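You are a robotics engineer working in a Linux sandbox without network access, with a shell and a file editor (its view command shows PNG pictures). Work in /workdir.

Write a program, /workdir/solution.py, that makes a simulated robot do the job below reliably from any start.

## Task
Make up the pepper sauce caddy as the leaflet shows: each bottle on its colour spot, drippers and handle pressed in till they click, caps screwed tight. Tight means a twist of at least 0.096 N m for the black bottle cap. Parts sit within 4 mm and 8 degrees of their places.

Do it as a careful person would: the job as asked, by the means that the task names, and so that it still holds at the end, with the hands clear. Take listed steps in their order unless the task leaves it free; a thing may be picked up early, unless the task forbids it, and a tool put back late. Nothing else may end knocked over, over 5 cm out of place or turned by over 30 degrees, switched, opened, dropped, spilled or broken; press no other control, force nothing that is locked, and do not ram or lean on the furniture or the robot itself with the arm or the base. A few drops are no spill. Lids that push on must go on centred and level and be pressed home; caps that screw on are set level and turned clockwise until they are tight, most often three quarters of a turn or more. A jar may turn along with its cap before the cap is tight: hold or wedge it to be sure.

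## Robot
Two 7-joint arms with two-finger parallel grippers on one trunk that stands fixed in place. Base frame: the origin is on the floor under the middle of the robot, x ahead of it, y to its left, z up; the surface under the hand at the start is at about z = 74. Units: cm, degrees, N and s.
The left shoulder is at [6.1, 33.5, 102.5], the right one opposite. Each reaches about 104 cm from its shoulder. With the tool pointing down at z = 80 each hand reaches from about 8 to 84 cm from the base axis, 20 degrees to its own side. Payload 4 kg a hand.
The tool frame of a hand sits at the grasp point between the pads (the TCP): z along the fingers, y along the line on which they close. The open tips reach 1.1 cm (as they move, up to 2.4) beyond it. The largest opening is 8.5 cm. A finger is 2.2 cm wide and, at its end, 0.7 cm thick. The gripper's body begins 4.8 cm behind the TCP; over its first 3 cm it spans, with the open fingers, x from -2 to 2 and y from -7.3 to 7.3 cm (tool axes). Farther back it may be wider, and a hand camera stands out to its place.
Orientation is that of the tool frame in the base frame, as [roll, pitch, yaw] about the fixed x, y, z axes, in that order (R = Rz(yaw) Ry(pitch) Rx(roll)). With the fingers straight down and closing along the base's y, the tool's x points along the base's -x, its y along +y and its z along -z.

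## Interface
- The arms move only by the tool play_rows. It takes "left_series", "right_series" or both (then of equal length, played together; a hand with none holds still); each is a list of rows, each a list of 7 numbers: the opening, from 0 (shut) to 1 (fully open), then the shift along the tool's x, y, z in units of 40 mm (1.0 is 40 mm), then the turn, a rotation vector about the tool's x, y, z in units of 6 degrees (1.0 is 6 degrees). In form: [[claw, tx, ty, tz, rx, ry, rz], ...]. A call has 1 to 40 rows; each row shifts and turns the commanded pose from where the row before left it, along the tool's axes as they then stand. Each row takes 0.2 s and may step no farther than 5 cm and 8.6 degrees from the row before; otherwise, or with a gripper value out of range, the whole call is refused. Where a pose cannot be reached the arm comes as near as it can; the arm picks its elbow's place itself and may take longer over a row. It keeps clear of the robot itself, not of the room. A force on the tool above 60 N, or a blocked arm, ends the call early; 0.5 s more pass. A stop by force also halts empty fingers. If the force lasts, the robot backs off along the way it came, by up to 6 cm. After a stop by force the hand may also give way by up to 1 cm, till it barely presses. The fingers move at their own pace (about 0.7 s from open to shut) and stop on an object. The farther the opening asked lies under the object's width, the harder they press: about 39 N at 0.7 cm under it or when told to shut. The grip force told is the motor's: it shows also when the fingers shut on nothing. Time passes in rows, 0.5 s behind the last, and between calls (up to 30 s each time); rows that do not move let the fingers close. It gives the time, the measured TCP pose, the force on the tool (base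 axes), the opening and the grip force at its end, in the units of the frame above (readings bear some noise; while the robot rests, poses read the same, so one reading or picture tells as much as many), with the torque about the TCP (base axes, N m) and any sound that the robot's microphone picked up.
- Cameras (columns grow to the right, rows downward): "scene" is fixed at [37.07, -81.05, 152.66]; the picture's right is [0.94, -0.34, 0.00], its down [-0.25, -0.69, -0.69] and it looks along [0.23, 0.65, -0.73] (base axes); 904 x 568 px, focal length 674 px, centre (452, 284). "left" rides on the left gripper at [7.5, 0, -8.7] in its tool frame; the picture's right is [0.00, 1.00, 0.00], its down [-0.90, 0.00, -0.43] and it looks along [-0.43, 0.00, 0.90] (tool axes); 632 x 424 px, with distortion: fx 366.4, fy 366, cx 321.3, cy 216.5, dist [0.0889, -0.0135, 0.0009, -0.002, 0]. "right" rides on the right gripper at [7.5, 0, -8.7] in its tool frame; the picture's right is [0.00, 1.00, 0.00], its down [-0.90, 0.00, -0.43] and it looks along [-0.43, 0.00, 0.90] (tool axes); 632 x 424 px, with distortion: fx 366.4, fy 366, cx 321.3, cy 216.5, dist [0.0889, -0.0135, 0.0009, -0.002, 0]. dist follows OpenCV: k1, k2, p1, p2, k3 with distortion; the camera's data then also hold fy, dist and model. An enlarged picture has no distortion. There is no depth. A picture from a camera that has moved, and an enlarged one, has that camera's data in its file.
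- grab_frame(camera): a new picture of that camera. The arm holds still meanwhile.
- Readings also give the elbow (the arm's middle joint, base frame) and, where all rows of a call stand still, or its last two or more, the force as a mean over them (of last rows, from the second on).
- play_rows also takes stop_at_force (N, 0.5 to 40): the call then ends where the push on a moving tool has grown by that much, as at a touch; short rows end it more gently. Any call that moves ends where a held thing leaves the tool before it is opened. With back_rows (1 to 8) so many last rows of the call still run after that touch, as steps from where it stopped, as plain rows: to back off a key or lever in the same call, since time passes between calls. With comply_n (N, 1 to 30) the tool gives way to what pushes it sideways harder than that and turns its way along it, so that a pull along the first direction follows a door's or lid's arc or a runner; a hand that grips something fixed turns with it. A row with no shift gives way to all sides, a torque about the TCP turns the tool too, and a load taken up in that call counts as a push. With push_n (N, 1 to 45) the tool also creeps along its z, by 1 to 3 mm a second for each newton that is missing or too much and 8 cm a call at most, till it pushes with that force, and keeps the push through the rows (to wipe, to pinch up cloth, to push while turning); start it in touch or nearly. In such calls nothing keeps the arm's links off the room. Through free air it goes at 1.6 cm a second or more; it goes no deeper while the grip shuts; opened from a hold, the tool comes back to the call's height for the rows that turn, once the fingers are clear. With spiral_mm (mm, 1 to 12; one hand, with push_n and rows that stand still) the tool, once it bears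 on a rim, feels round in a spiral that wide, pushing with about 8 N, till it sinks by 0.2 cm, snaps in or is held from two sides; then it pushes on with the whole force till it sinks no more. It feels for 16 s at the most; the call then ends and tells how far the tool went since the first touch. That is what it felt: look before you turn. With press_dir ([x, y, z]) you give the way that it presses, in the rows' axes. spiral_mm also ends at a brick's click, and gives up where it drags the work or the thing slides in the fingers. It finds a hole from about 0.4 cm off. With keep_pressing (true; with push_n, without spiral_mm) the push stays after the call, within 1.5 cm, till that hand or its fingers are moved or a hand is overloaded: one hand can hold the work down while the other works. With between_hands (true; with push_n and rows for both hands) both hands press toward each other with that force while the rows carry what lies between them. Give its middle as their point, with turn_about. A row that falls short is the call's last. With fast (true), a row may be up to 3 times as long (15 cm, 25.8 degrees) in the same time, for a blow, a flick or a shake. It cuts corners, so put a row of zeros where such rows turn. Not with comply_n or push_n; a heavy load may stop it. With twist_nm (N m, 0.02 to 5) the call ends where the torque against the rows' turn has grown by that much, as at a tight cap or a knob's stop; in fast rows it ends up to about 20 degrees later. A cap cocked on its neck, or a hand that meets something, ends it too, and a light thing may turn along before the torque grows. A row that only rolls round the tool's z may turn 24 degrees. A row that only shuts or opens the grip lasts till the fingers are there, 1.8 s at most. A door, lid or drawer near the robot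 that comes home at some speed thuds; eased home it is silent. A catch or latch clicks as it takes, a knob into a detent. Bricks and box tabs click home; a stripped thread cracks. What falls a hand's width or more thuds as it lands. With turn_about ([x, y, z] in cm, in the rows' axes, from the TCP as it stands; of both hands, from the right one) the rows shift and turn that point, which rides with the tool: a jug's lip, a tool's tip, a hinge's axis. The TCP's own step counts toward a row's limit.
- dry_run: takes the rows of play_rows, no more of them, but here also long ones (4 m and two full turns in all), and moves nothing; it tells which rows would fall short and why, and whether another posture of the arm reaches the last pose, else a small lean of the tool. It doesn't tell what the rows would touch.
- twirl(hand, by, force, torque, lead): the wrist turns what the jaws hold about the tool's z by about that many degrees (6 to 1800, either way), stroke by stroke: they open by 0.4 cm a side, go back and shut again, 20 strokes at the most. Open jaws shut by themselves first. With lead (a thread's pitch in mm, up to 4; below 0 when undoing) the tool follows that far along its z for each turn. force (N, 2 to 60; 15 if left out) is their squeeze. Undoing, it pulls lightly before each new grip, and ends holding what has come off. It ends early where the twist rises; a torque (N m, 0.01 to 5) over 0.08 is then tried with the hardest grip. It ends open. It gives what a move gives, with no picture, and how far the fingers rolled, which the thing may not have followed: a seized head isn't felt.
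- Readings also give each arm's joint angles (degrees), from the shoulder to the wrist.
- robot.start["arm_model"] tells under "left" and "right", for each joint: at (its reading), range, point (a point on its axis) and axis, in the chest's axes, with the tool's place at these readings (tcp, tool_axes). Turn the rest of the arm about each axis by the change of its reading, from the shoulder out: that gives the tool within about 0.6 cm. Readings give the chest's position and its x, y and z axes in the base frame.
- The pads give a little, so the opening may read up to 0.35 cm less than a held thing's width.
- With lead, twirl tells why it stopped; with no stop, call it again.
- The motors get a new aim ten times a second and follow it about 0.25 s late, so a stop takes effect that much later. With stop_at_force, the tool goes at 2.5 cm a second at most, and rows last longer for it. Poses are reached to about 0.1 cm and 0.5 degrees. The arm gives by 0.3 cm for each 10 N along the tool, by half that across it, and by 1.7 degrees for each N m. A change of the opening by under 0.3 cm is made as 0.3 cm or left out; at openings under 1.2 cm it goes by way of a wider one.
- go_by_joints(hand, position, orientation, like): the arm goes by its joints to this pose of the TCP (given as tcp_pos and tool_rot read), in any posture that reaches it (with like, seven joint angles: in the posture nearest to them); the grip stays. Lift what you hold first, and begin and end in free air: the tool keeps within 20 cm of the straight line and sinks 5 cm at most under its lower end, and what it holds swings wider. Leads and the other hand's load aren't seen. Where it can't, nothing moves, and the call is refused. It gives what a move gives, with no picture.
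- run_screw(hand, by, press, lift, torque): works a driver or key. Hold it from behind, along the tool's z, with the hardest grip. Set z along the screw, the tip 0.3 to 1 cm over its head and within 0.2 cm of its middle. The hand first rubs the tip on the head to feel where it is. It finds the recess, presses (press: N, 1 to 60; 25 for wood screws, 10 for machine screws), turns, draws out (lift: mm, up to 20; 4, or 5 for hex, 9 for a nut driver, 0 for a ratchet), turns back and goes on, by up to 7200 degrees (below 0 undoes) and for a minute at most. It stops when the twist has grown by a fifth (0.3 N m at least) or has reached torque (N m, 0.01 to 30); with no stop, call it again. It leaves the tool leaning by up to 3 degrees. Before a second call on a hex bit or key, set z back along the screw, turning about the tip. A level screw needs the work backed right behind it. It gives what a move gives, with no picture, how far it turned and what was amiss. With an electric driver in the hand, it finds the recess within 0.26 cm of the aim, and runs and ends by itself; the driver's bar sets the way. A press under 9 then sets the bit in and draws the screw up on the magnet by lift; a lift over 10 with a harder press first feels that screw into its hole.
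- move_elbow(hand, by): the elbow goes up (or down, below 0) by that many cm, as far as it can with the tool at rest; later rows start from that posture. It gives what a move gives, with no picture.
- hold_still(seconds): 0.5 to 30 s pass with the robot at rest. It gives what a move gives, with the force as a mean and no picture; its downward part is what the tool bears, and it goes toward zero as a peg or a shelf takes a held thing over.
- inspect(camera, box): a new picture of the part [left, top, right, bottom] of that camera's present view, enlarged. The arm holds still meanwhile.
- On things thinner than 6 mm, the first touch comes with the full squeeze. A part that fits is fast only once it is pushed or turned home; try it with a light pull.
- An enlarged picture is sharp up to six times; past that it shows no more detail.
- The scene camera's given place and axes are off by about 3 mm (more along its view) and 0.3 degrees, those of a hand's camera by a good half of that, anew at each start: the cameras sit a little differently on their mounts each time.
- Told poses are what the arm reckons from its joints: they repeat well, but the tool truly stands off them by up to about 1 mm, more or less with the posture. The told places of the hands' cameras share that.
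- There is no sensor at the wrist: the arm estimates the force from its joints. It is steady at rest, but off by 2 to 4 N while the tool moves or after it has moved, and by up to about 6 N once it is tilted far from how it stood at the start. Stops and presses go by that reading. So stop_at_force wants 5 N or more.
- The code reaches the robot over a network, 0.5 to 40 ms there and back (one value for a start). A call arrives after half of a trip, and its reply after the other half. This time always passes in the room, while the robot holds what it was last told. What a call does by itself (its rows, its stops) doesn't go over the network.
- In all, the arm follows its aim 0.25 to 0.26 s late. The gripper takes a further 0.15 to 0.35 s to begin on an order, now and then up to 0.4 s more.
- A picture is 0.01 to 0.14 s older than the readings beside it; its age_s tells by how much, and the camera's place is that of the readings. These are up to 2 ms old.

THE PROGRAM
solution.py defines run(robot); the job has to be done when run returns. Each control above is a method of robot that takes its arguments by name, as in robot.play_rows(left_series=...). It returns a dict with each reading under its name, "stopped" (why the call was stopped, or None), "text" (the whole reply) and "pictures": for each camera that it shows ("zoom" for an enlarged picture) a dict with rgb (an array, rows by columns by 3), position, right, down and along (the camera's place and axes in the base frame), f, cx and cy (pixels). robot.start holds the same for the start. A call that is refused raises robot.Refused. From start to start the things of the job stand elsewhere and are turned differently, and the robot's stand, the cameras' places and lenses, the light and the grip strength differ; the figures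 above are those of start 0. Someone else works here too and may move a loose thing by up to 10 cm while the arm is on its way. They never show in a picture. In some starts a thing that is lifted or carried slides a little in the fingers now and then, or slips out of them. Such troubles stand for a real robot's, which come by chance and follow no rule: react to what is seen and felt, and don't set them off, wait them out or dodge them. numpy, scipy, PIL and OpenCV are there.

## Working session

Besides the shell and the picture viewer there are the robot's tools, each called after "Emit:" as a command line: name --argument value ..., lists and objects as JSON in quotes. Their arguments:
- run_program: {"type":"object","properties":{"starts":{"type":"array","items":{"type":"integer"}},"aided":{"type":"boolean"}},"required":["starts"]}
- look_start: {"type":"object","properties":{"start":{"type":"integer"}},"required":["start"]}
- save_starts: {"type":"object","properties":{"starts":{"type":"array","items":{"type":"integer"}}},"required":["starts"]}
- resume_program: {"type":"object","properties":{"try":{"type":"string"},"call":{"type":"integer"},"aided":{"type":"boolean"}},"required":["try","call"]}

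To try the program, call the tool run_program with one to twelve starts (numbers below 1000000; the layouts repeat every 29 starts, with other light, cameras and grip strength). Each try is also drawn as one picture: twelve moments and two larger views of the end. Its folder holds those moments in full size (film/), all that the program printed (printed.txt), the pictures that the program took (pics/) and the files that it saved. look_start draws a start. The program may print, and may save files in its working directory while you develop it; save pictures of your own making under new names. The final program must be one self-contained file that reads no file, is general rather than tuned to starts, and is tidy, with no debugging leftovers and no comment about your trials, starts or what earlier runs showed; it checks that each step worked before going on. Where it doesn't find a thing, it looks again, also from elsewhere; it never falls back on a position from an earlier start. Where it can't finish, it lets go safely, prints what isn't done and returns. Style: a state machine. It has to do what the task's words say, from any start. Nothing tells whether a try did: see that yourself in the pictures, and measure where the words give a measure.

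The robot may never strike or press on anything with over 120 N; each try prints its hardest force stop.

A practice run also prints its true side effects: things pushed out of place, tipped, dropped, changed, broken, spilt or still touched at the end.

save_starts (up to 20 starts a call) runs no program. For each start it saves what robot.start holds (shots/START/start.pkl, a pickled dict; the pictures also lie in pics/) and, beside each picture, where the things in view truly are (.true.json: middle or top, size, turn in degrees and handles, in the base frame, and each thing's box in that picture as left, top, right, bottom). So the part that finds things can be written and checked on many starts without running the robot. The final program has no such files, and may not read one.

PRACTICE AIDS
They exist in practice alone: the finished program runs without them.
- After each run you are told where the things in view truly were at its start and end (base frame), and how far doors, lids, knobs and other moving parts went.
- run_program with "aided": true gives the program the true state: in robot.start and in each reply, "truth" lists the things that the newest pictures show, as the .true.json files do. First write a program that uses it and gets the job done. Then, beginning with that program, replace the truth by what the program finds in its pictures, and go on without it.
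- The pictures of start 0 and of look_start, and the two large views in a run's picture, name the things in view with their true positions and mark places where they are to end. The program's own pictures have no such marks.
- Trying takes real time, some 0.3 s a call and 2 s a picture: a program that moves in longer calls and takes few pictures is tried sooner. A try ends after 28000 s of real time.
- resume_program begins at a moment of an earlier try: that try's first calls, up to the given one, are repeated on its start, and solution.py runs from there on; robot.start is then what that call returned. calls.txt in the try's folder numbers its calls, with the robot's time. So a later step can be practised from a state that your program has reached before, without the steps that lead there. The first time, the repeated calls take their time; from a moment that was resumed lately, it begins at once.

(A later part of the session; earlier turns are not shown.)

```bash
cd /workdir; cat src/g_plan.py
```

```text
# ----------------------------------------------------------------------------
# Grips and ways that keep clear of the things on the table
# ----------------------------------------------------------------------------

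STANDOFF = 6.0          # the hand looks at a thing from this far behind its grip
SPARE = 2.0             # the fingers open this much wider than a thing to take it
LET_GO = 1.4            # and this much to leave it
EASY_REACH = 63.0       # level distance from a shoulder up to which the hand can stand upright


def gaps(points, things, most):
    """How far each point is from the nearest thing, or most if that is less."""
    found = np.full(points.shape[:-1], most, float)
    for thing in things:
        pose, kind = thing.pose, thing.kind
        local = (points - pose[:3, 3]) @ pose[:3, :3]
        near = (norm(local[..., :2]) < kind.radius + found) & (local[..., 2] < kind.height + found)
        if near.any():
            found[near] = np.minimum(found[near], kind.shape.distance(local[near]))
    return found


def hand_gaps(pose, width, things):
    """How far the hand is from the things, and how far over the table."""
    balls = hand_balls(round(width, 1))
    points, radii = apply(pose, balls[:, :3]), balls[:, 3]
    return (gaps(points, things, radii + 4) - radii).min(), (points[:, 2] - radii).min() - TABLE


def hand_clearance(pose, width, things):
    """The gap round a hand that may come as near to the table as it likes, short of touching it."""
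    gap, height = hand_gaps(pose, width, things)
    return gap if height > 0.12 else 0.0


def part_clearance(kind, pose, things):
    return gaps(apply(pose, kind.skin), things, 4).min()


def clearance(arm, pose, things):
    """The smallest gap round a hand and its load in a pose."""
    room = min(hand_gaps(pose, max(arm.width, arm.opening), things))
    if not arm.held:
        return room
    kind, load = arm.held.kind, pose @ arm.held.local
    return min(room, part_clearance(kind, load, things), apply(load, kind.outline)[:, 2].min() - TABLE)


def crowding(gap):
    return np.inf if gap < 0.12 else (max(0.0, 1.5 - gap) / 0.7) ** 2


def headroom(arm, goal, things):
    """The tool's height at which it passes over the loose things near its way, even if they were moved."""
    way = np.linspace(arm.aim[:2, 3], goal[:2, 3], 20)
    tops = [thing.kind.height for thing in things if thing.carrier is None and thing.kind.grips
            and norm(way - thing.pose[:2, 3]).min() < 18]
    hanging = finger_tip(arm.opening)
    if arm.held:
        hanging = goal[2, 3] - apply(goal @ arm.held.local, arm.held.kind.outline)[:, 2].min()
    return TABLE + max(tops, default=0) + 1.0 + hanging


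def across(arm, start, end, step, spin):
    """The straight way; where the wrist would come straight on it, the hand stands upright half way."""
    way = np.array(line(start, end, 1.0, spin))
    if arm.posture(way)[3].min() > 20:
        return line(start, end, step, spin)
    middle = shift(*way[len(way) // 2, :3, 3]) @ upright(split(way[len(way) // 2])[1])
    return line(start, middle, step, spin / 2) + line(middle, end, step, spin / 2)


def route(arm, goal, things):
    """The lowest clear way to a pose: up, across and down; up and down at a slant only where it has to be."""
    def clear(path, needed):
        return all(clearance(arm, pose, things) >= needed for pose in path)

    def above(pose, height, asides):
        needed = min(clearance(arm, pose, things), 1) - 0.3
        tops = (arm.within_reach(shift(*aside[:2], height - pose[2, 3]) @ pose) for aside in asides)
        return next((top for top in tops if clear([top], 2.2) and clear(line(pose, top, 1.5), needed)), None)

    start, step, spin = arm.aim, 3.0 if arm.held else 4.0, arm.spin_to(goal)
    at_ends = min(clearance(arm, start, things), clearance(arm, goal, things), 1)
    if apart(start, goal) < 1.5 and abs(spin) < 10 and clear(line(start, goal, 1.0), at_ends - 0.3):
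        return line(start, goal, step)
    lowest = max(start[2, 3], goal[2, 3])
    if apart(start, goal) > 8:
        lowest = max(lowest, headroom(arm, goal, things))
    for asides in ([0 * Z], [0 * Z, *circle(8, 0, 8)]):
        for height in np.arange(lowest, TABLE + 42, 1.5):
            up, over = above(start, height, asides), above(goal, height, asides)
            if up is not None and over is not None and clear(across(arm, up, over, 2.0, spin), 2.2):
                return [*line(start, up, step), up, *across(arm, up, over, step, spin), over, *line(over, goal, step)]
    raise Blocked(f"no clear way for the {arm.side} hand")


class Grasp:
    """A way to take a thing: the tool's poses from the look to the grip, and from there until it is free."""

    def __init__(self, arm, thing, grip):
        self.arm, self.thing, self.grip, self.width = arm, thing, grip.pose, grip.width

    def is_like(self, other):
        off = inverse(self.grip) @ other.grip
        return (self.arm is other.arm and self.thing is other.thing
                and norm(off[:3, 3]) < 1.5 and norm(rotation_vector(off)) < 9)

    def ways(self):
        thing = self.thing
        if thing.kind is SHORT and thing.carrier:
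            return self.under_the_handle()
        at = thing.pose @ self.grip
        way_in, lifted = [at @ shift(z=-STANDOFF), at], shift(z=1.5) @ at
        if thing.carrier:       # a part that leans would jam in the rack and lift that too
            straight = shift(*apply(thing.pose, Z) - Z) @ turn(z=heading(thing.pose)) @ self.grip
            return way_in, [straight, shift(z=3.0) @ straight]
        return way_in, [thing.pose @ shift(z=3.0) @ self.grip] if thing.stands() else [lifted, lifted @ shift(z=-4.0)]

    def under_the_handle(self):
        """The short divider stands so near the handle that the hand has to lean away from that."""
        rack = self.thing.carrier.pose
        plate = inverse(rack) @ self.thing.pose
        plate = shift(plate[0, 3], 0, RACK_FLOOR) @ turn(z=180 * round(heading(plate) / 180))

        def leaning(angle, about, lift=0.0):
            return rack @ shift(z=about + lift) @ turn(x=angle) @ shift(z=-about) @ plate @ self.grip

        return ([leaning(20, 3.2) @ shift(z=-STANDOFF), leaning(20, 3.2), leaning(7.5, 1.0)],
                [leaning(10, 1.0, 0.5), leaning(16, 1.0, 1.0), leaning(22, 1.0, 1.8), leaning(22, 1.0, 4.0)])

    def slant(self, pose):
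        """The cost of the hand's lean while the thing is in that pose."""
        return (lean(pose @ self.grip) / (11 if self.thing.kind is CAP else 21)) ** 2

    def strain(self):
        thing, (way_in, way_out) = self.thing, self.ways()
        camera_over_short_end = thing.kind is SHORT and thing.stands() and self.grip[0, 3] * self.grip[0, 0] > 0
        return (max(self.arm.strain(pose) for pose in way_in + way_out) + self.slant(thing.pose)
                + 4 * camera_over_short_end)

    def crowding(self, things):
        thing, (way_in, way_out) = self.thing, self.ways()
        others = [other for other in things if other is not thing]
        poses = [pose for a, b in zip(way_in, way_in[1:]) for pose in line(a, b, 2.0)] + way_in[:1]
        gap = min([hand_clearance(pose, self.width + SPARE, others) for pose in poses]
                  + [hand_clearance(pose, self.width, others) for pose in way_in[-1:] + way_out])
        rising = np.outer(np.arange(0, 14, 1.5), Z)[:, None] + apply(way_out[-1] @ inverse(self.grip), thing.kind.skin)
        if crowding(gap) == np.inf or not thing.stands() and gaps(rising, others, 1).min() < 0.9:
            return np.inf
        eye, sight = (way_in[0] @ self.arm.camera)[:3, 3], apply(thing.pose, thing.kind.outline)
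        hidden = np.any([other.kind.shape.hides(apply(inverse(other.pose), sight), apply(inverse(other.pose), eye))
                         for other in others if other is not thing.carrier and apart(other.pose, thing.pose) < 20]
                        + [np.zeros(len(sight), bool)], 0)
        return crowding(gap) + 6 * hidden.mean()


def reach_cost(distance):
    return (np.maximum(0, np.abs(distance - 52) - 4) / 5) ** 2


def places(kind, attitude, spots, things):
    """A part's poses on each spot of the table, turned every way, and the room that it has there."""
    corners = apply(attitude, kind.outline)
    patch = lattice(*np.linspace(corners.min(0), corners.max(0), 7).T[:2], [1.0])
    frames = np.array([[shift(*spot)] for spot in spots]) @ [turn(z=yaw) for yaw in range(0, 360, 30)]
    frames = frames.reshape(-1, 4, 4)
    points = frames[:, None, :3, 3] + patch @ frames[:, :3, :3].transpose(0, 2, 1)
    return frames @ attitude, gaps(points, things, 8).min(1)


def places_for_caddy(caddy, arms, things):
    """Seats on the table, and costs that are low where it is clear and both hands reach with ease."""
    seats, room = places(CADDY, np.eye(4), lattice(range(36, 68, 2), range(-16, 17, 2), [TABLE]), things)
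    far = norm(seats[:, None, :2, 3] - [arm.shoulder[:2] for arm in arms]).max(1)
    costs = reach_cost(far) + norm(seats[:, :3, 3] - caddy.pose[:3, 3]) / 20 + (np.maximum(0, 3 - room) / 1.2) ** 2
    return seats, np.where((far < EASY_REACH - 1) & (room > 1.2), costs, np.inf)


def places_for_part(part, rest, levers, arms, things, tried):
    """Seats on the table for a part to stand, or to lie as rest says, and their costs.

    It should be easy to take from there, if lying by one of the levers, and it should not be left as it was before."""
    spots = lattice(range(36, 76, 3), range(-45, 46, 3), [TABLE])
    seats, room = places(part.kind, rest.pose if rest else np.eye(4), spots, things)
    far = norm(seats[:, None, :2, 3] - [arm.shoulder[:2] for arm in arms]).min(1)
    costs = reach_cost(far)
    if rest:
        costs = costs / 4 + np.min([arm.strain(seats @ lever.pose) for arm, lever in levers], 0, initial=np.inf)
    costs += norm(seats[:, :3, 3] - part.pose[:3, 3]) / 20 + (np.maximum(0, 8 - room) / 2.5) ** 2
    for pose in tried:
        costs += 8 * (norm(seats[:, :3, 3] - pose[:3, 3]) < 10) * (seats[:, :3, 2] @ pose[:3, 2] > 0.95)
    return seats, np.where(room > 2, costs, np.inf)


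def cheapest(options, first_cost, further_cost):
    """The option with the least sum of two costs, and that sum; the dearer cost is reckoned only where needed."""
    best, least = None, np.inf
    for cost, option in sorted(((first_cost(o), o) for o in options), key=lambda pair: pair[0]):
        if cost >= least:
            break
        cost += further_cost(option)
        if cost < least:
            best, least = option, cost
    return best, least


def viewpoint(arm, target, pose, distance):
    """The tool's pose, turned as given, from which its camera looks at a point from that far."""
    camera = pose @ arm.camera
    return shift(*np.array(target) - distance * camera[:3, 2] - camera[:3, 3]) @ pose


def lookouts(arms, point, things):
    """Hands and poses from which a place on the table is seen, over the fingers and from different sides."""
    def cost(arm, pose):
        if arm.strain(pose) == np.inf:
            return np.inf
        eye = (pose @ arm.camera)[:3, 3]
        hidden = [t.kind.shape.hides(apply(inverse(t.pose), point + circle(3, 0.5)), apply(inverse(t.pose), eye))
                  for t in things]
        return (arm.strain(pose) + crowding(clearance(arm, pose, things) - 2) + 4 * np.any(hidden, 0).mean()
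                + norm(eye - point) / 10 + 5 * (arm is not arms[0]))

    options = [(arm, viewpoint(arm, point + 5 * (pose @ arm.camera)[:3, 1], pose, distance))
               for arm in arms for yaw in range(0, 360, 20) for distance in (36, 44, 52)
               for pose in ([turn(z=yaw) @ frame(rotation=arm.aim[:3, :3])] if arm.held else
                            [upright(yaw, pitch) for pitch in range(-15, 46, 15)])]
    costs = np.array([cost(*option) for option in options])
    sights = unit(np.array([(pose @ arm.camera)[:3, 3] for arm, pose in options]) - point)
    for _ in range(8):
        best = costs.argmin()
        if costs[best] < np.inf:
            yield options[best]
        unlike = norm(sights - sights[best])
        costs += np.where(unlike < 0.15, np.inf, 6 * np.exp(-(unlike / 0.4) ** 2))


def plan_drag(part, arms, things):
    """The arm, the pose of its shut fingers on top of a part, and the shift that brings the part into the open."""
    kind, skin = part.kind, apply(part.pose, part.kind.skin)
    body = apply(part.pose, kind.body)

    def merit(way):
        passing = gaps(np.linspace(0, way, 9)[:, None] + skin + 0.2 * Z, things, 4).min(1)
        room = gaps((skin + way) * [1, 1, 0] + (TABLE + 0.2) * Z, things, 4).min()
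        far = min(norm((part.middle + way - arm.shoulder)[:2]) for arm in arms)
        scraping = max(0, min(passing[0], 0.3) - passing.min() - 0.2)
        rolling = 0 if kind.period == 180 else norm(np.cross(way, part.pose[:3, 2]))
        moved = Thing(kind, shift(*way) @ part.pose)
        _, taking = cheapest([Grasp(arm, moved, grip) for grip in moved.grips() for arm in arms],
                             Grasp.strain, lambda grasp: grasp.crowding(things))
        return room - 10 * scraping - (norm(way) + abs(far - 52)) / 8 - rolling / 2 - min(taking, 40) / 4

    way = max((way for length in (4, 7, 10) for way in circle(length, 0, 16)), key=merit)

    def strain(option):
        arm, pose = option
        return (max(arm.strain(pose), arm.strain(shift(*way) @ pose)) + (lean(pose) / 21) ** 2
                + norm(apply(pose, finger_tip(1.1) * Z)[:2] - body.mean(0)[:2]))

    def crowded(option):
        return crowding(min(hand_clearance(shift(*by) @ option[1], 1.1, things) for by in (0 * Z, way / 2, way, 4 * Z)))

    poses = [shift(*point[:2], skin[:, 2].max()) @ upright(yaw, pitch) @ shift(z=-finger_tip(1.1))
             for point in body for yaw in range(0, 360, 30) for pitch in (0, -20, 20, 35, 50)]
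    best, _ = cheapest(itertools.product(arms, poses), strain, crowded)
    if best is None:
        raise Trouble(f"the {kind.name} lies out of reach")
    return (*best, way)
```

```bash
cd /workdir; sed -n 1,360p src/h_job.py
```

```text
# ----------------------------------------------------------------------------
# The job as a state machine
# ----------------------------------------------------------------------------

# Views of the table for the left hand (mirrored for the right): x, y, the tool's yaw and pitch, distance.
SIDE_VIEWS = ((58, 30, 40, 0, 48), (72, 30, 180, 36, 46), (52, 40, -70, 0, 42))
MIDDLE_VIEWS = ((76, -4, 150, 40, 46), (60, 2, 20, 0, 48))
PARKED = (47, 53, -50, 0, 42)
VIEW_CHANGES = ((0, 0, 0, 0, 0), (-6, 8, -25, 0, 2), (-3, -8, 20, 0, -4))
# Where a part bears on the rim, the next tries go aside by these steps: toward the camera, across, and turned.
ASIDE = ((0, 0, 0), (0, 0, 0), (1, 0, 0), (-1, 0, 0), (0, 1, 0), (0, -1, 0), (0, 0, 1), (0, 0, -1),
         (2, 0, 0), (-2, 0, 0), (1, 1, 0), (-1, -1, 0), (1, -1, 0), (-1, 1, 0))
TIGHT, FIRM = 0.17, 0.27    # N m: a twist that proves a cap tight though the reading is rough, and the most to use
PATIENCE = 14               # troubles and detours for one step


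class Missing(Trouble):
    def __init__(self, thing):
        super().__init__(f"the {thing.kind.name} is not where it was")
        self.thing = thing


class Step:
    """One part to be put into its seat on a base or, without a base, onto a free place of the table.

    Heights over the seat: at entry the two meet, from gap above that the hand aims, and at slack the part
    counts as in. A step that is given its part is a detour, which only makes that part fit to be taken;
    it may leave the part lying, as rest says."""

    def __init__(self, name, kind, base=None, seat=None, entry=0.0, gap=2.5, slack=0.35, part=None, rest=None):
        self.name, self.kind, self.base, self.seat = name, kind, base, seat
        self.entry, self.gap, self.slack = entry, gap, slack
        self.part, self.is_detour = part, part is not None
        self.rest, self.misses = rest, 0


class Job:
    """Each state is a method that returns the next one.

    A Trouble, or pictures from which nothing can be reckoned, lead to the state recover."""

    def __init__(self, robot):
        self.arms = [Arm(robot, side) for side in ("right", "left")]
        self.first_views = [arm.calibrate() for arm in self.arms]
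        self.things, self.steps, self.undone, self.lost = [], [], [], []
        self.failed_grasps, self.tried_seats = [], []
        self.grasp = self.seat = None
        self.has_aimed = False
        self.troubles = self.searches = self.clicks = self.rounds = 0

    def run(self):
        state = self.survey
        while state:
            try:
                state = state()
            except (Trouble, ValueError, LookupError, cv2.error) as trouble:
                state = self.recover(trouble)

    # Helpers: what is where

    @property
    def step(self):
        return self.steps[0]

    @property
    def rack(self):
        return self.all_of(RACK)[0]

    def all_of(self, kind):
        return [thing for thing in self.things if thing.kind is kind]

    def obstacles(self, *but):
        return [thing for thing in self.things if not isinstance(thing.carrier, Arm) and thing not in but]

    def seat_pose(self):
        return self.step.base.pose @ self.seat if self.step.base else self.seat

    def tool_over_seat(self, height):
        return shift(z=height) @ self.seat_pose() @ inverse(self.step.part.local)

    def has_clicked(self):
        return self.grasp.arm.clicks > self.clicks

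    def height_left(self):
        """How far the highest point of the part's foot is over its seat."""
        part = self.step.part
        return (apply(part.pose, part.kind.foot) - apply(self.seat_pose(), part.kind.foot))[:, 2].max()

    def hover_height(self, seat):
        """How high over its seat the part is clear of all things, whichever way it is a little off."""
        step = self.step
        if not step.base:
            return step.gap
        height = 13.0 if step.kind is HANDLE and not step.is_detour else step.entry + step.gap
        while height < 16 and part_clearance(step.kind, shift(z=height) @ seat, self.obstacles(step.part)) < 1.4:
            height += 0.5
        return height

    # Helpers: moving

    def travel(self, arm, goal):
        path = route(arm, goal, self.obstacles())
        if not arm.can_follow(path):
            raise Blocked(f"the way is out of the {arm.side} arm's reach")
        arm.go(path)

    def take_post(self, arm, post):
        x, y, yaw, pitch, distance = post
        pose = viewpoint(arm, (x, arm.outward * y, TABLE), upright(arm.outward * yaw, pitch), distance)
        if arm.joints[1] < 0:
            arm.unwind(pose)
        self.travel(arm, pose)

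    def use(self, arm):
        if arm is not self.arm:
            self.take_post(self.arm, PARKED)
            self.arm = arm

    def descend(self, slowly_from, beyond):
        """Lowers the part till it touches, but no farther than that beyond its seat."""
        start, left = self.arm.aim, self.height_left()
        near, end = (shift(z=-way) @ start for way in (max(0.0, left - slowly_from), left + beyond))
        self.arm.follow(line(start, near, 0.35) + line(near, end, 0.1), stop_at_force=9)

    def let_go(self):
        """Leaves the part in its seat."""
        self.step.part.put(self.seat_pose(), self.step.base)
        self.arm.held = None
        self.arm.set_opening(self.grasp.width + LET_GO)

    # Helpers: looking

    def look_round(self, change):
        """Pictures of the whole table from both hands."""
        views = []
        for arm, posts in zip(self.arms, (SIDE_VIEWS, MIDDLE_VIEWS[::-1] + SIDE_VIEWS[1::-1] + SIDE_VIEWS[2:])):
            self.use(arm)
            for post in posts:
                self.take_post(arm, np.add(post, change))
                views.append(arm.look())
        return views

    def sight(self, thing, spread, points=None, likely=()):
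        """Looks closely at a thing; gives the support and its pose.

        spread is the doubt in level axes, and likely are changes of the pose that are worth a try."""
        arm, pose = self.arm, thing.pose
        if points is None:
            points = thing.kind.outline
        view = arm.look(np.vstack([apply(pose, points) + aside for aside in circle(2.5 * spread[0], 0, 4)]))
        view.blockers += [(other.kind.shape, other.pose, 0.05) for other in self.obstacles(thing)
                          if apart(other.pose, pose) < 25]
        axes = pose if thing.stands() else shift(*thing.middle)

        def fit(change, doubt=0.05):
            def pose_of(n):
                return axes @ change @ nudge(n) @ inverse(axes) @ pose
            numbers, support, _ = fit_edges([view], thing.kind.shape, pose_of, spread)
            return support - doubt, pose_of(numbers)

        fits = [fit(np.eye(4), 0.0)]
        if fits[0][0] < 0.65:
            changes = [*likely] + [shift(*aside) for aside in circle(2.5, 0, 6) * spread[:3]]
            changes += [turn(z=times * spread[5]) for times in (-3, 3, -6, 6) if thing.kind.period]
            fits += map(fit, changes)
            if not thing.kind.period and not thing.carrier:
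                fits.append(any_attitude(view, thing))
        support, found = max(fits, key=lambda pair: pair[0])
        return support, found if thing.stands() else told_by_slot([view], thing.kind, found)

    def view_of_load(self):
        """A picture of the held part, with all poses in the tool's frame."""
        arm, part = self.arm, self.arm.held
        view = arm.look(np.vstack([apply(part.pose, part.kind.outline) + aside for aside in circle(0.7, 0, 4)]))
        view.blockers = view.blockers[:1] + [(other.kind.shape, other.pose, 0.05) for other in self.obstacles()
                                             if apart(other.pose, part.pose) < 15]
        return view.seen_from(arm.pose)

    def sight_load(self, widely=True):
        """Looks how the held part sits in the fingers, in which it may have slid or swung by its weight.

        The handle's posts are faint against the caddy, so it is looked at from several heights on the way down.
        A divider is seen edge-on, so the picture has to speak clearly for a change."""
        arm, part = self.arm, self.arm.held
        views, pads = [self.view_of_load()], shift(z=finger_tip(arm.width) - 0.7)
        by_the_post = part.kind is HANDLE and self.grasp.width < 1.4
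        twist = 3.0 if by_the_post else {0: 0.01, 90: 2.0}.get(part.kind.period, 0.4)

        def fit(local, wide=1, roll=0.4, doubt=0.0):
            pivot = shift(*(inverse(local) @ pads)[:3, 3])

            def local_of(n):
                return pads @ nudge([*n[:5], 0]) @ inverse(pads) @ local @ pivot @ turn(z=n[5]) @ inverse(pivot)
            spread = [0.12 * wide, 0.07, 0.1 * wide, roll, 1.2 * wide, twist]
            numbers, support, _ = fit_edges(views, part.kind.shape, local_of, spread)
            return support - 0.01 * (wide - 1) - doubt, local_of(numbers)

        fits = [fit(part.local)]
        if widely and part.kind is HANDLE and not by_the_post:
            for _ in range(0 if self.step.is_detour else 2):
                arm.move(shift(z=-2.5) @ arm.aim)
                views.append(self.view_of_load())
            fits = [fit(part.local @ shift(z=BAR) @ turn(x=roll) @ shift(z=-BAR), wide, 0.8)
                    for roll in np.arange(-9, 10, 1.5) for wide in (1, 3)]
        elif widely:
            down = -arm.pose[2, :3]
            lever = np.cross(apply(part.local, part.kind.middle) - pads[:3, 3], down)[1]
            swings = np.sign(lever) * np.arange(0, 20 if abs(lever) > 1 else 1, 4)
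            fits += [fit(shift(*drop * down) @ pads @ turn(y=swing) @ inverse(pads) @ part.local, doubt=0.04)
                     for drop in (0, 0.4, 0.8, 1.2) for swing in swings]
        if widely:
            fits += [fit(best_of(fits), wide) for wide in (4, 9)]
        best = fit(best_of(fits))
        return fits[0] if part.kind in DIVIDERS and best[0] < fits[0][0] + 0.09 else best

    def measure_load(self, widely=True):
        support, local = self.sight_load(widely)
        if support < 0.4:
            raise Trouble(f"the {self.arm.held.kind.name} is not plain to see in the fingers")
        self.arm.held.local = local

    def measure_base(self):
        """Looks where the seat is now; a bottle with its dripper in is told by the dripper.

        On a detour the fingers may hide the rack, and its holes are then felt for where they were last seen."""
        step = self.step
        target, points = step.base, None
        if step.kind is CAP:
            target, = [thing for thing in self.all_of(DRIPPER) if thing.carrier is step.base]
        if step.kind is DRIPPER:
            points = np.vstack([circle(1.6, MOUTH), circle(1.6, COLLAR)])
        support, pose = self.sight(target, [0.15, 0.15, 0.06, 0.01, 0.01, 1.0], points)
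        if support < 0.5 and step.is_detour:
            return
        if support < 0.55:
            farther = self.sight(target, [0.6, 0.6, 0.06, 0.01, 0.01, 4.0], points)
            support, pose = farther if farther[0] > 0.53 else (support, pose)
        if support < 0.47:
            raise Missing(step.base.carrier or step.base)
        step.base.put(pose if target is step.base else pose @ inverse(target.local), step.base.carrier)

    def measure_turn(self):
        """Looks how far the caddy has turned about a cap while that was tightened."""
        bottle, caddy = self.step.base, self.step.base.carrier
        turns = [bottle.local @ turn(z=-angle) @ inverse(bottle.local) for angle in range(3, 22, 3)]
        support, pose = self.sight(caddy, [0.12, 0.12, 0.06, 0.01, 0.01, 1.2], likely=turns)
        if support > 0.45:
            caddy.put(pose, None)

    # Helpers: choosing

    def levers(self):
        """The hands and grips that can turn the part further up from how the step lays it."""
        step, homes = self.step, self.rack.pose @ IN_RACK[HANDLE] @ HANDLE.turns
        return [(arm, lever) for arm in self.arms for lever in (step.rest.levers if step.rest else ())
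                if step.kind is not HANDLE or arm.strain(homes @ lever.pose).min() < np.inf]

    def seats(self):
        """The poses in which the step may leave its part, and their costs."""
        step, others = self.step, self.obstacles(self.step.part)
        if step.base:
            return step.base.pose @ step.seat @ step.kind.turns, np.zeros(len(step.kind.turns))
        if step.kind is CADDY:
            return places_for_caddy(step.part, self.arms, others)
        return places_for_part(step.part, step.rest, self.levers(), self.arms, others, self.tried_seats)

    def choose(self, grasps, is_held=False):
        """Chooses among grasps, and how the part is to be left. Tells whether any will do."""
        step, choice, (seats, costs) = self.step, {}, self.seats()
        hover = shift(z=self.hover_height(seats[0]))

        @functools.cache
        def onward_cost(i):
            grasps = [Grasp(arm, Thing(step.kind, seats[i]), lever) for arm, lever in self.levers()]
            return cheapest(grasps, lambda grasp: grasp.arm.strain(seats[i] @ grasp.grip) / 2,
                            lambda grasp: grasp.crowding(self.obstacles(step.part)))[1]

        def first_cost(grasp):
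            arm = grasp.arm
            change = 1.0 if arm is not self.arm else abs(arm.spin_to(grasp.ways()[0][0])) / 500
            return (grasp.strain() + change + apart(grasp.thing.pose, seats[costs.argmin()]) / 30
                    + 10 * sum(grasp.is_like(other) for other in self.failed_grasps))

        def further_cost(grasp):
            arm, cost = grasp.arm, 0 if is_held else grasp.crowding(self.obstacles())
            turned = min(step.kind.turns if step.rest else [np.eye(4)], key=lambda t: (seats[0] @ t @ grasp.grip)[2, 2])
            tools, others = seats @ (turned @ grasp.grip), self.obstacles(grasp.thing, step.base)
            if cost == np.inf or tools[0, 2, 2] > -0.4:
                return np.inf
            strains = (costs + np.maximum(arm.strain(tools), arm.strain(hover @ tools))
                       + abs(arm.posture(tools)[4] - arm.posture(grasp.thing.pose @ grasp.grip)[4]) / 500)

            def crowded(i):
                poses = tools[i], hover @ tools[i], tools[i] @ shift(z=-STANDOFF)
                here = crowding(min(hand_clearance(pose, grasp.width + LET_GO, others) for pose in poses)) / 2
                looks_away = step.base is not None and (tools[i] @ arm.camera)[2, 2] > -0.4
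                return here + onward_cost(i) if step.rest and here < np.inf else here + 10 * looks_away

            ranks = np.unique(np.geomspace(1, len(seats), 48).round()).astype(int) - 1
            best, more = cheapest(np.argsort(strains)[ranks], strains.__getitem__, crowded)
            choice[grasp] = seats[best or 0] @ turned
            return cost + more + grasp.slant(choice[grasp])

        grasp, _ = cheapest(grasps, (lambda _: 0) if is_held else first_cost, further_cost)
        if grasp:
            self.grasp, step.part = grasp, grasp.thing
            self.seat = inverse(step.base.pose) @ choice[grasp] if step.base else choice[grasp]
        return grasp is not None

    def grasps_of(self, parts):
        return [Grasp(arm, part, grip) for part in parts for grip in part.grips() for arm in self.arms]

    def plan_detour(self, part, grasps, is_held=False):
        """Puts a step first that sets a part down to be taken afresh: as it stood at first if that can be done,
        else as little fallen as can be."""
        detours = [Step("set down", part.kind, part=part, rest=rest) for rest in (None, *part.kind.rests)]
        if part.kind is HANDLE:
            detours[0] = Step("put back", HANDLE, self.rack, IN_RACK[HANDLE], 2.0, 1.5, 0.6, part)
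        for detour in detours:
            self.steps.insert(0, detour)
            if self.choose(grasps, is_held):
                return True
            self.steps.pop(0)
        return False

    # States: the plain course of the job

    def survey(self):
        """Finds all things and lists the steps of the leaflet."""
        survey, things = Survey(self.first_views + self.look_round(VIEW_CHANGES[self.troubles % 3])), []
        self.first_views = []
        for kind in [LEAFLET, CADDY, RACK, STRIP, *list(BOTTLES.values())[::-1]] + [CAP] * 4 + [DRIPPER] * 4:
            pose = survey.find(kind)
            if pose is None:
                raise Trouble(f"no {kind.name} in sight")
            found = [Thing(kind, pose)]
            if kind is RACK:
                found += [Thing(part, home, found[0]) for part, home in IN_RACK.items()]
            for thing in found:
                survey.explain(thing)
            things += found
        caddy = things[1]
        spots, floor = survey.spots(caddy), shift(z=FLOOR)
        self.things, self.troubles = things, 0
        bottles = [self.all_of(BOTTLES[colour])[0] for colour in COLOURS]
        if max(norm(caddy.pose[:2, 3] - arm.shoulder[:2]) for arm in self.arms) > EASY_REACH:
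            self.steps.append(Step("caddy brought nearer", CADDY))
        self.steps += [Step("long divider", LONG, caddy, floor, RIM - FLOOR, 2.0),
                       Step("short divider", SHORT, caddy, floor @ turn(z=90), RIM - FLOOR, 2.0)]
        self.steps += [Step(colour + " bottle", BOTTLES[colour], caddy, shift(*spots[colour]), RIM - FLOOR, 2.0)
                       for colour in COLOURS]
        self.steps += [Step("dripper of the " + bottle.kind.name, DRIPPER, bottle, shift(z=MOUTH - PLUG),
                            PLUG, 3.0, 0.45) for bottle in bottles]
        self.steps += [Step("cap of the " + bottle.kind.name, CAP, bottle, shift(z=COLLAR + 0.1), 2.4, 4.5, 1.8)
                       for bottle in bottles]
        self.steps.append(Step("handle", HANDLE, caddy, floor, SOCKET_TOP - FLOOR, 1.0, 0.6))
        return self.plan
```

```bash
cd /workdir; sed -n 360,710p src/h_job.py
```

```text
        return self.plan

    def plan(self):
        """Chooses the part, the hand and the grip; a part that has fallen or is hard to take is set down first."""
        if not self.steps:
            return self.finish
        step, self.has_aimed = self.step, False
        parts = [t for t in self.all_of(step.kind) if t.carrier is None or t.carrier.kind is RACK]
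        step.part = parts[0]
        if self.choose(self.grasps_of([part for part in parts if part.stands()])):
            return self.approach
        self.troubles += 1
        for part in parts if self.troubles <= PATIENCE else ():
            grasps = [grasp for grasp in self.grasps_of([part])
                      if grasp.strain() < np.inf and grasp.crowding(self.obstacles()) < np.inf]
            if grasps and self.plan_detour(part, grasps):
                return self.approach
        if self.troubles <= PATIENCE and apply(step.part.pose, step.kind.outline)[:, 2].max() < TABLE + 7:
            return self.drag
        raise Trouble(f"no clear grip on the {step.kind.name}")

    def approach(self):
        """Brings the hand over the part and looks where it is now."""
        part = self.step.part
        self.use(self.grasp.arm)
        self.arm.opening = self.grasp.width + SPARE
        self.travel(self.arm, self.grasp.ways()[0][0])
        yaw = min(8.0, 12 / part.kind.radius) if part.kind.period else 0.01
        spread = [0.3, 0.3, 0.06, 0.01, 0.01, yaw] if part.stands() else [0.25, 0.25, 0.06, 1.0, 1.0, 2.0]
        if part.carrier:
            support, pose = self.sight(part, [0.3, 0.12, 0.06, 0.8, 0.01, 0.8], likely=LEANS_IN_RACK)
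        else:
            support, pose = self.sight(part, spread)
        if support < (0.45 if part.stands() else 0.35):
            raise Missing(part)
        lies_otherwise = pose[:3, 2] @ part.pose[:3, 2] < 0.93
        part.put(pose, part.carrier)
        return self.resume if lies_otherwise else self.take

    def take(self):
        arm, part, width = self.arm, self.step.part, self.grasp.width
        way_in, way_out = self.grasp.ways()
        arm.settle(way_in[0], np.zeros((1, 3)), 0.12)
        if not arm.follow(through(way_in, 0.5), stop_at_force=12):
            if norm(arm.pose[:3, 3] - way_in[-1][:3, 3]) > 0.4:
                raise Trouble(f"the fingers met something on their way to the {part.kind.name}")
            arm.move(shift(z=0.15) @ arm.pose)
        arm.set_opening(width - 0.8)
        if abs(arm.width - width) > 0.35:
            raise Trouble(f"the fingers closed to {arm.width:.1f} cm on the {part.kind.name}")
        part.carrier, part.local, arm.held, arm.held_width = arm, inverse(self.grasp.grip), part, width
        arm.go(through([arm.aim] + way_out, 0.6))
        return self.carry

    def carry(self):
        self.rounds, self.clicks, self.has_aimed = 0, self.grasp.arm.clicks, True
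        self.travel(self.arm, self.tool_over_seat(self.hover_height(self.seat_pose())))
        return self.aim

    def aim(self):
        """Looks at the held part and at its seat, and again from nearer where the first look was from afar."""
        arm, step = self.arm, self.step
        self.measure_load()
        if not step.base:
            return self.set_down
        if step.kind in DIVIDERS and norm(rotation_vector(step.part.local @ self.grasp.grip)) > 6:
            raise Trouble(f"the {step.kind.name} has swung in the fingers")
        self.measure_base()
        near, height = step.entry + step.gap, self.height_left()
        if height > near + 2:
            arm.go(through([arm.aim, self.tool_over_seat(height), self.tool_over_seat(near)], 1.5), stop_at_force=12)
            self.measure_load(widely=False)
            self.measure_base()
        return self.enter

    def enter(self):
        """Feels the part's foot past the rim."""
        arm, step = self.arm, self.step
        along, across, turned = 0.07 * np.array(ASIDE[step.misses % len(ASIDE)])
        pivot = shift(*self.seat_pose()[:3, 3]) @ turn(z=heading(arm.aim))
        aside = pivot @ shift(along, across) @ turn(z=np.degrees(turned / max(step.kind.radius, 3))) @ inverse(pivot)
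        arm.settle(aside @ self.tool_over_seat(step.entry + 0.3), apply(step.part.local, step.kind.foot))
        is_free = arm.follow(line(arm.aim, shift(z=-1.1) @ arm.aim, 0.1), stop_at_force=7)
        if step.kind.radius > 4:
            if not is_free:
                return self.miss
            self.measure_load(widely=step.kind is not HANDLE)
        return self.lower if self.height_left() < step.entry - 0.3 else self.miss

    def lower(self):
        step = self.step
        self.descend(step.slack + 0.2, 0.35)
        if self.height_left() > step.slack:
            return self.miss
        if step.is_detour:
            return self.release
        return {DRIPPER: self.press, HANDLE: self.push_home, CAP: self.screw}.get(step.kind, self.release)

    def set_down(self):
        step = self.step
        self.arm.settle(self.tool_over_seat(step.gap), apply(step.part.local, step.kind.outline), 0.08)
        self.descend(0.8, 1.0)
        self.tried_seats.append(self.seat)
        return self.release

    def miss(self):
        """Lifts the part off the rim for another try; now and then it is to be taken afresh."""
        step = self.step
        step.misses += 1
        self.arm.move(shift(z=self.hover_height(self.seat_pose()) - self.height_left()) @ self.arm.pose, 1.0)
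        if step.misses % (3 if step.kind in DIVIDERS else 7) == 0:
            raise Trouble(f"the {step.kind.name} does not go in")
        return self.aim

    def press(self):
        """Presses the held part in till it clicks."""
        for force in (22, 30):
            self.arm.push_down(force)
            if self.has_clicked():
                return self.release
        return self.push_home

    def push_home(self):
        """Lets go of the part and presses on its top with shut fingers till it clicks."""
        arm, step = self.arm, self.step
        self.let_go()
        arm.move(arm.aim @ shift(z=-4.5), 1.5)
        arm.set_opening(0)
        yaw, top = split(arm.aim)[1], step.kind.height + (0.3 if step.kind is HANDLE else 0)
        for along, force in ((0, 40), (-5.5, 40), (5.5, 40), (0, 45)) if step.kind is HANDLE else ((0, 40),):
            point = shift(*apply(step.part.pose, (along, 0, top)))
            pose = min((point @ upright(yaw, pitch, roll) @ shift(z=-finger_tip(1.1))
                        for pitch in (0, -10, 10) for roll in (0, -10, 10)), key=lambda p: arm.strain(p) + lean(p) / 5)
            arm.move(shift(z=1.5) @ pose, 2.0)
            arm.follow(line(arm.aim, shift(z=-0.5) @ pose, 0.25), stop_at_force=8)
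            arm.push_down(force)
            arm.move(shift(z=1.5) @ pose, 1.0)
            if along > 0 and self.has_clicked():
                break
        if not self.has_clicked():
            self.undone.append(f"{step.name} (no click was heard)")
        arm.opening = 5.0
        self.travel(arm, self.seat_pose() @ self.grasp.grip @ shift(z=-STANDOFF))
        return self.check

    def screw(self):
        """Lets the cap settle on its thread and sets the hand upright round it."""
        arm, cap = self.arm, self.step.part
        self.let_go()
        arm.move(shift(*cap.pose[:3, 3] + 1.7 * Z) @ upright(split(arm.pose)[1]) @ shift(z=-finger_tip(CAP_WIDTH)), 1)
        return self.run_down

    def run_down(self):
        arm = self.arm
        arm.call("twirl", hand=arm.side, by=900, force=20, torque=0.06, lead=2.5)
        arm.aim, arm.opening = arm.pose, arm.width
        return self.tighten

    def tighten(self):
        """Turns the cap on with the hardest grip while the cell holds the bottle, then sets the bottle square."""
        arm, twists = self.arm, [0.0]
        arm.set_opening(0)
        idle = arm.twist
        while len(twists) < 6 or len(twists) < 9 and sorted(twists)[-2] < FIRM:
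            arm.follow([arm.aim @ turn(z=angle) for angle in (2, 4, 4, 4)])
            twists.append(arm.twist - idle)
        arm.follow([arm.aim @ turn(z=-angle) for angle in (2, 4, 6, 8)])
        self.rounds += 1
        if sorted(twists)[-2] < TIGHT:
            if self.rounds < 4:
                return self.screw
            self.undone.append(f"{self.step.name} (it did not come tight)")
        return self.release

    def release(self):
        self.let_go()
        self.arm.move(self.arm.aim @ shift(z=-STANDOFF), 1.5)
        return self.check

    def check(self):
        step = self.step
        support, pose = self.sight(step.part, [0.12, 0.12, 0.15, 0.5, 0.5, 1.0])
        if support < 0.4 or norm(pose[:3, 3] - step.part.pose[:3, 3]) > 0.6:
            raise Trouble(f"the {step.kind.name} does not sit in its place")
        if step.kind is CAP and step.base:
            self.measure_turn()
        return self.next_step

    def next_step(self):
        if not self.steps.pop(0).is_detour:
            self.troubles, self.searches, self.failed_grasps, self.tried_seats = 0, 0, [], []
        return self.plan

    def finish(self):
        self.take_post(self.arm, PARKED)
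        return self.report

    def report(self):
        left = self.undone + [step.name for step in self.steps if not step.is_detour]
        for name in left if self.things else ["all of it, as not all things were found"]:
            print("Not done:", name)

    # States: after a trouble

    def recover(self, trouble):
        """Decides what to do about a trouble; moves nothing."""
        arm = self.arm
        print("Trouble:", trouble)
        self.troubles += 1
        for each in self.arms:
            each.aim = each.pose
        has_slipped = arm.has_lost_load()
        if has_slipped:
            arm.held.put(arm.held.pose, None)
            arm.held = None
        if self.troubles > PATIENCE + 2 or not self.steps and self.things:
            return self.report
        if self.troubles > (PATIENCE if self.things else 3):
            return self.give_up
        if not self.things:
            return self.survey
        part = self.step.part
        if arm.held:
            self.lost = [trouble.thing] if isinstance(trouble, Missing) else []
            return self.lift_clear
        if not has_slipped and not isinstance(trouble, Missing) and self.grasp:
            self.failed_grasps.append(self.grasp)
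        self.lost = [thing for thing in self.things if thing.carrier is None and part.rests_on(thing)
                     and thing is not part] + [part]
        return self.back_off

    def lift_clear(self):
        """Lifts the held part clear; then looks for its lost base, or sets the part down to take it afresh."""
        arm = self.arm
        ways = [line(arm.aim, pose, 1.0) for pose in (shift(z=4) @ arm.aim, arm.aim @ shift(z=-4))]
        way = max(ways, key=lambda way: round(min(1, *(clearance(arm, pose, self.obstacles()) for pose in way))))
        arm.withdraw(way[-1])
        if self.lost:
            return self.search
        if self.step.is_detour:
            self.tried_seats.append(self.seat_pose())
            self.steps.pop(0)
        self.failed_grasps.append(self.grasp)
        if not self.plan_detour(arm.held, [self.grasp], True) and not self.choose([self.grasp], True):
            raise Trouble(f"no place to set the {arm.held.kind.name} down")
        return self.carry

    def back_off(self):
        arm = self.arm
        arm.set_opening(max(arm.width, self.grasp.width + LET_GO) if self.grasp else arm.width)
        if hand_clearance(arm.pose, arm.opening, self.things) < 3:
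            arm.withdraw(arm.aim @ shift(z=-STANDOFF))
        return self.search

    def search(self):
        """Looks from several sides for things that were moved or have fallen; then over the whole table."""
        arm, views = self.arm, []
        self.searches += 1
        if not arm.held:
            arm.opening = FULL_OPENING
        if self.searches % 4 or arm.held:
            aside = circle(5, 0, 5)[2 * self.searches % 5] * (self.searches > 1)
            hands = [arm] + [other for other in self.arms if other is not arm and not arm.held]
            for hand, pose in lookouts(hands, [*self.lost[-1].middle[:2], TABLE] + aside, self.obstacles(*self.lost)):
                with contextlib.suppress(Blocked):
                    self.use(hand)
                    self.travel(hand, pose)
                    views.append(hand.look())
                if len(views) == 4:
                    break
        if len(views) < 2:
            views += self.look_round(VIEW_CHANGES[self.searches // 4 % 3]) if not arm.held else [arm.look()]
        for first, lost in enumerate(self.lost):
            known = [thing for thing in self.obstacles() if not any(map(thing.rests_on, self.lost[first:]))]
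            self.relocate(lost, Lookout(views, known, "dark wood" if lost.kind is SHORT else "solid"))
        return self.carry if arm.held else self.resume

    def relocate(self, lost, lookout):
        """Notes where a lost thing is now, and whether that is its place in the rack or the step's seat."""
        kind, step = lost.kind, self.step
        homes = [(self.rack, self.rack.pose @ IN_RACK[kind] @ leaning, 3.0, 0.5)
                 for leaning in [np.eye(4)] + LEANS_IN_RACK[:2] * (kind is HANDLE) if kind in IN_RACK]
        if lost is step.part and step.base and not step.is_detour and self.has_aimed:
            homes.append((step.base, self.seat_pose(), 0.5, step.slack + 0.2))
        pose = lookout.locate(lost, [home[1] for home in homes]) if kind.rests else lookout.find(kind)
        if pose is None:
            raise Missing(lost)
        if not kind.rests:
            pose = pose @ turn(z=180 * round(wrap(heading(lost.pose) - heading(pose)) / 180))
        lost.put(pose, None)
        homes.sort(key=lambda home: norm(apply(home[1], kind.middle) - lost.middle))
        homes.append((None, shift(*pose[:2, 3], TABLE) @ turn(z=heading(pose)), 0.5, 0.3))
        for base, seat, along, up in homes:
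            if lost.sits_in(seat, along, up):
                lost.put(seat @ shift((inverse(seat) @ pose)[0, 3] if base is self.rack else 0), base)
                break

    def resume(self):
        """Goes on with the step; a part that is in its seat already is only fastened."""
        arm, step = self.arm, self.step
        if step.is_detour:
            self.steps.pop(0)
        if step.is_detour or not step.base or step.part.carrier is not step.base:
            return self.plan
        if step.kind not in (DRIPPER, CAP, HANDLE) or step.kind is not CAP and self.has_clicked():
            return self.next_step
        self.use(self.grasp.arm)
        arm, grip = self.arm, step.part.pose @ self.grasp.grip
        arm.opening = self.grasp.width + LET_GO
        self.travel(arm, grip @ shift(z=-STANDOFF))
        arm.move(shift(z=1.0) @ grip, 0.5, stop_at_force=12)
        return self.screw if step.kind is CAP else self.push_home

    def drag(self):
        """Presses shut fingers on a part that cannot be gripped where it lies, and draws it into the open."""
        part = self.step.part
        arm, pose, way = plan_drag(part, self.arms, self.obstacles(part))
        self.use(arm)
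        arm.set_opening(0)
        self.travel(arm, shift(z=1.5) @ pose)
        arm.follow(line(arm.aim, shift(z=-2.5) @ pose, 0.2), stop_at_force=6)
        arm.bear_down(8, [arm.aim] * 3 + line(arm.aim, shift(*way) @ arm.aim, 0.3))
        arm.ease_off(8)
        arm.move(shift(z=4.0) @ arm.aim, 1.5)
        swept = np.linspace(0, way, 9)[:, None] + apply(part.pose, part.kind.skin)
        self.lost = [thing for thing in self.obstacles(part)
                     if thing.carrier is None and gaps(swept, [thing], 1).min() < 0.5] + [part]
        part.put(shift(*way) @ part.pose, None)
        return self.search

    def give_up(self):
        """Lowers what is held till it touches, lets go, and takes the hand away."""
        arm = self.arm
        if arm.held:
            drop = apply(arm.held.pose, arm.held.kind.outline)[:, 2].min() - TABLE + 0.5
            arm.follow(line(arm.aim, shift(z=-drop) @ arm.aim, 0.5), stop_at_force=8)
            arm.held.put(arm.held.pose, None)
            arm.held = None
            arm.set_opening(arm.width + LET_GO)
            arm.withdraw(arm.aim @ shift(z=-STANDOFF))
        return self.finish


def run(robot):
    Job(robot).run()
```

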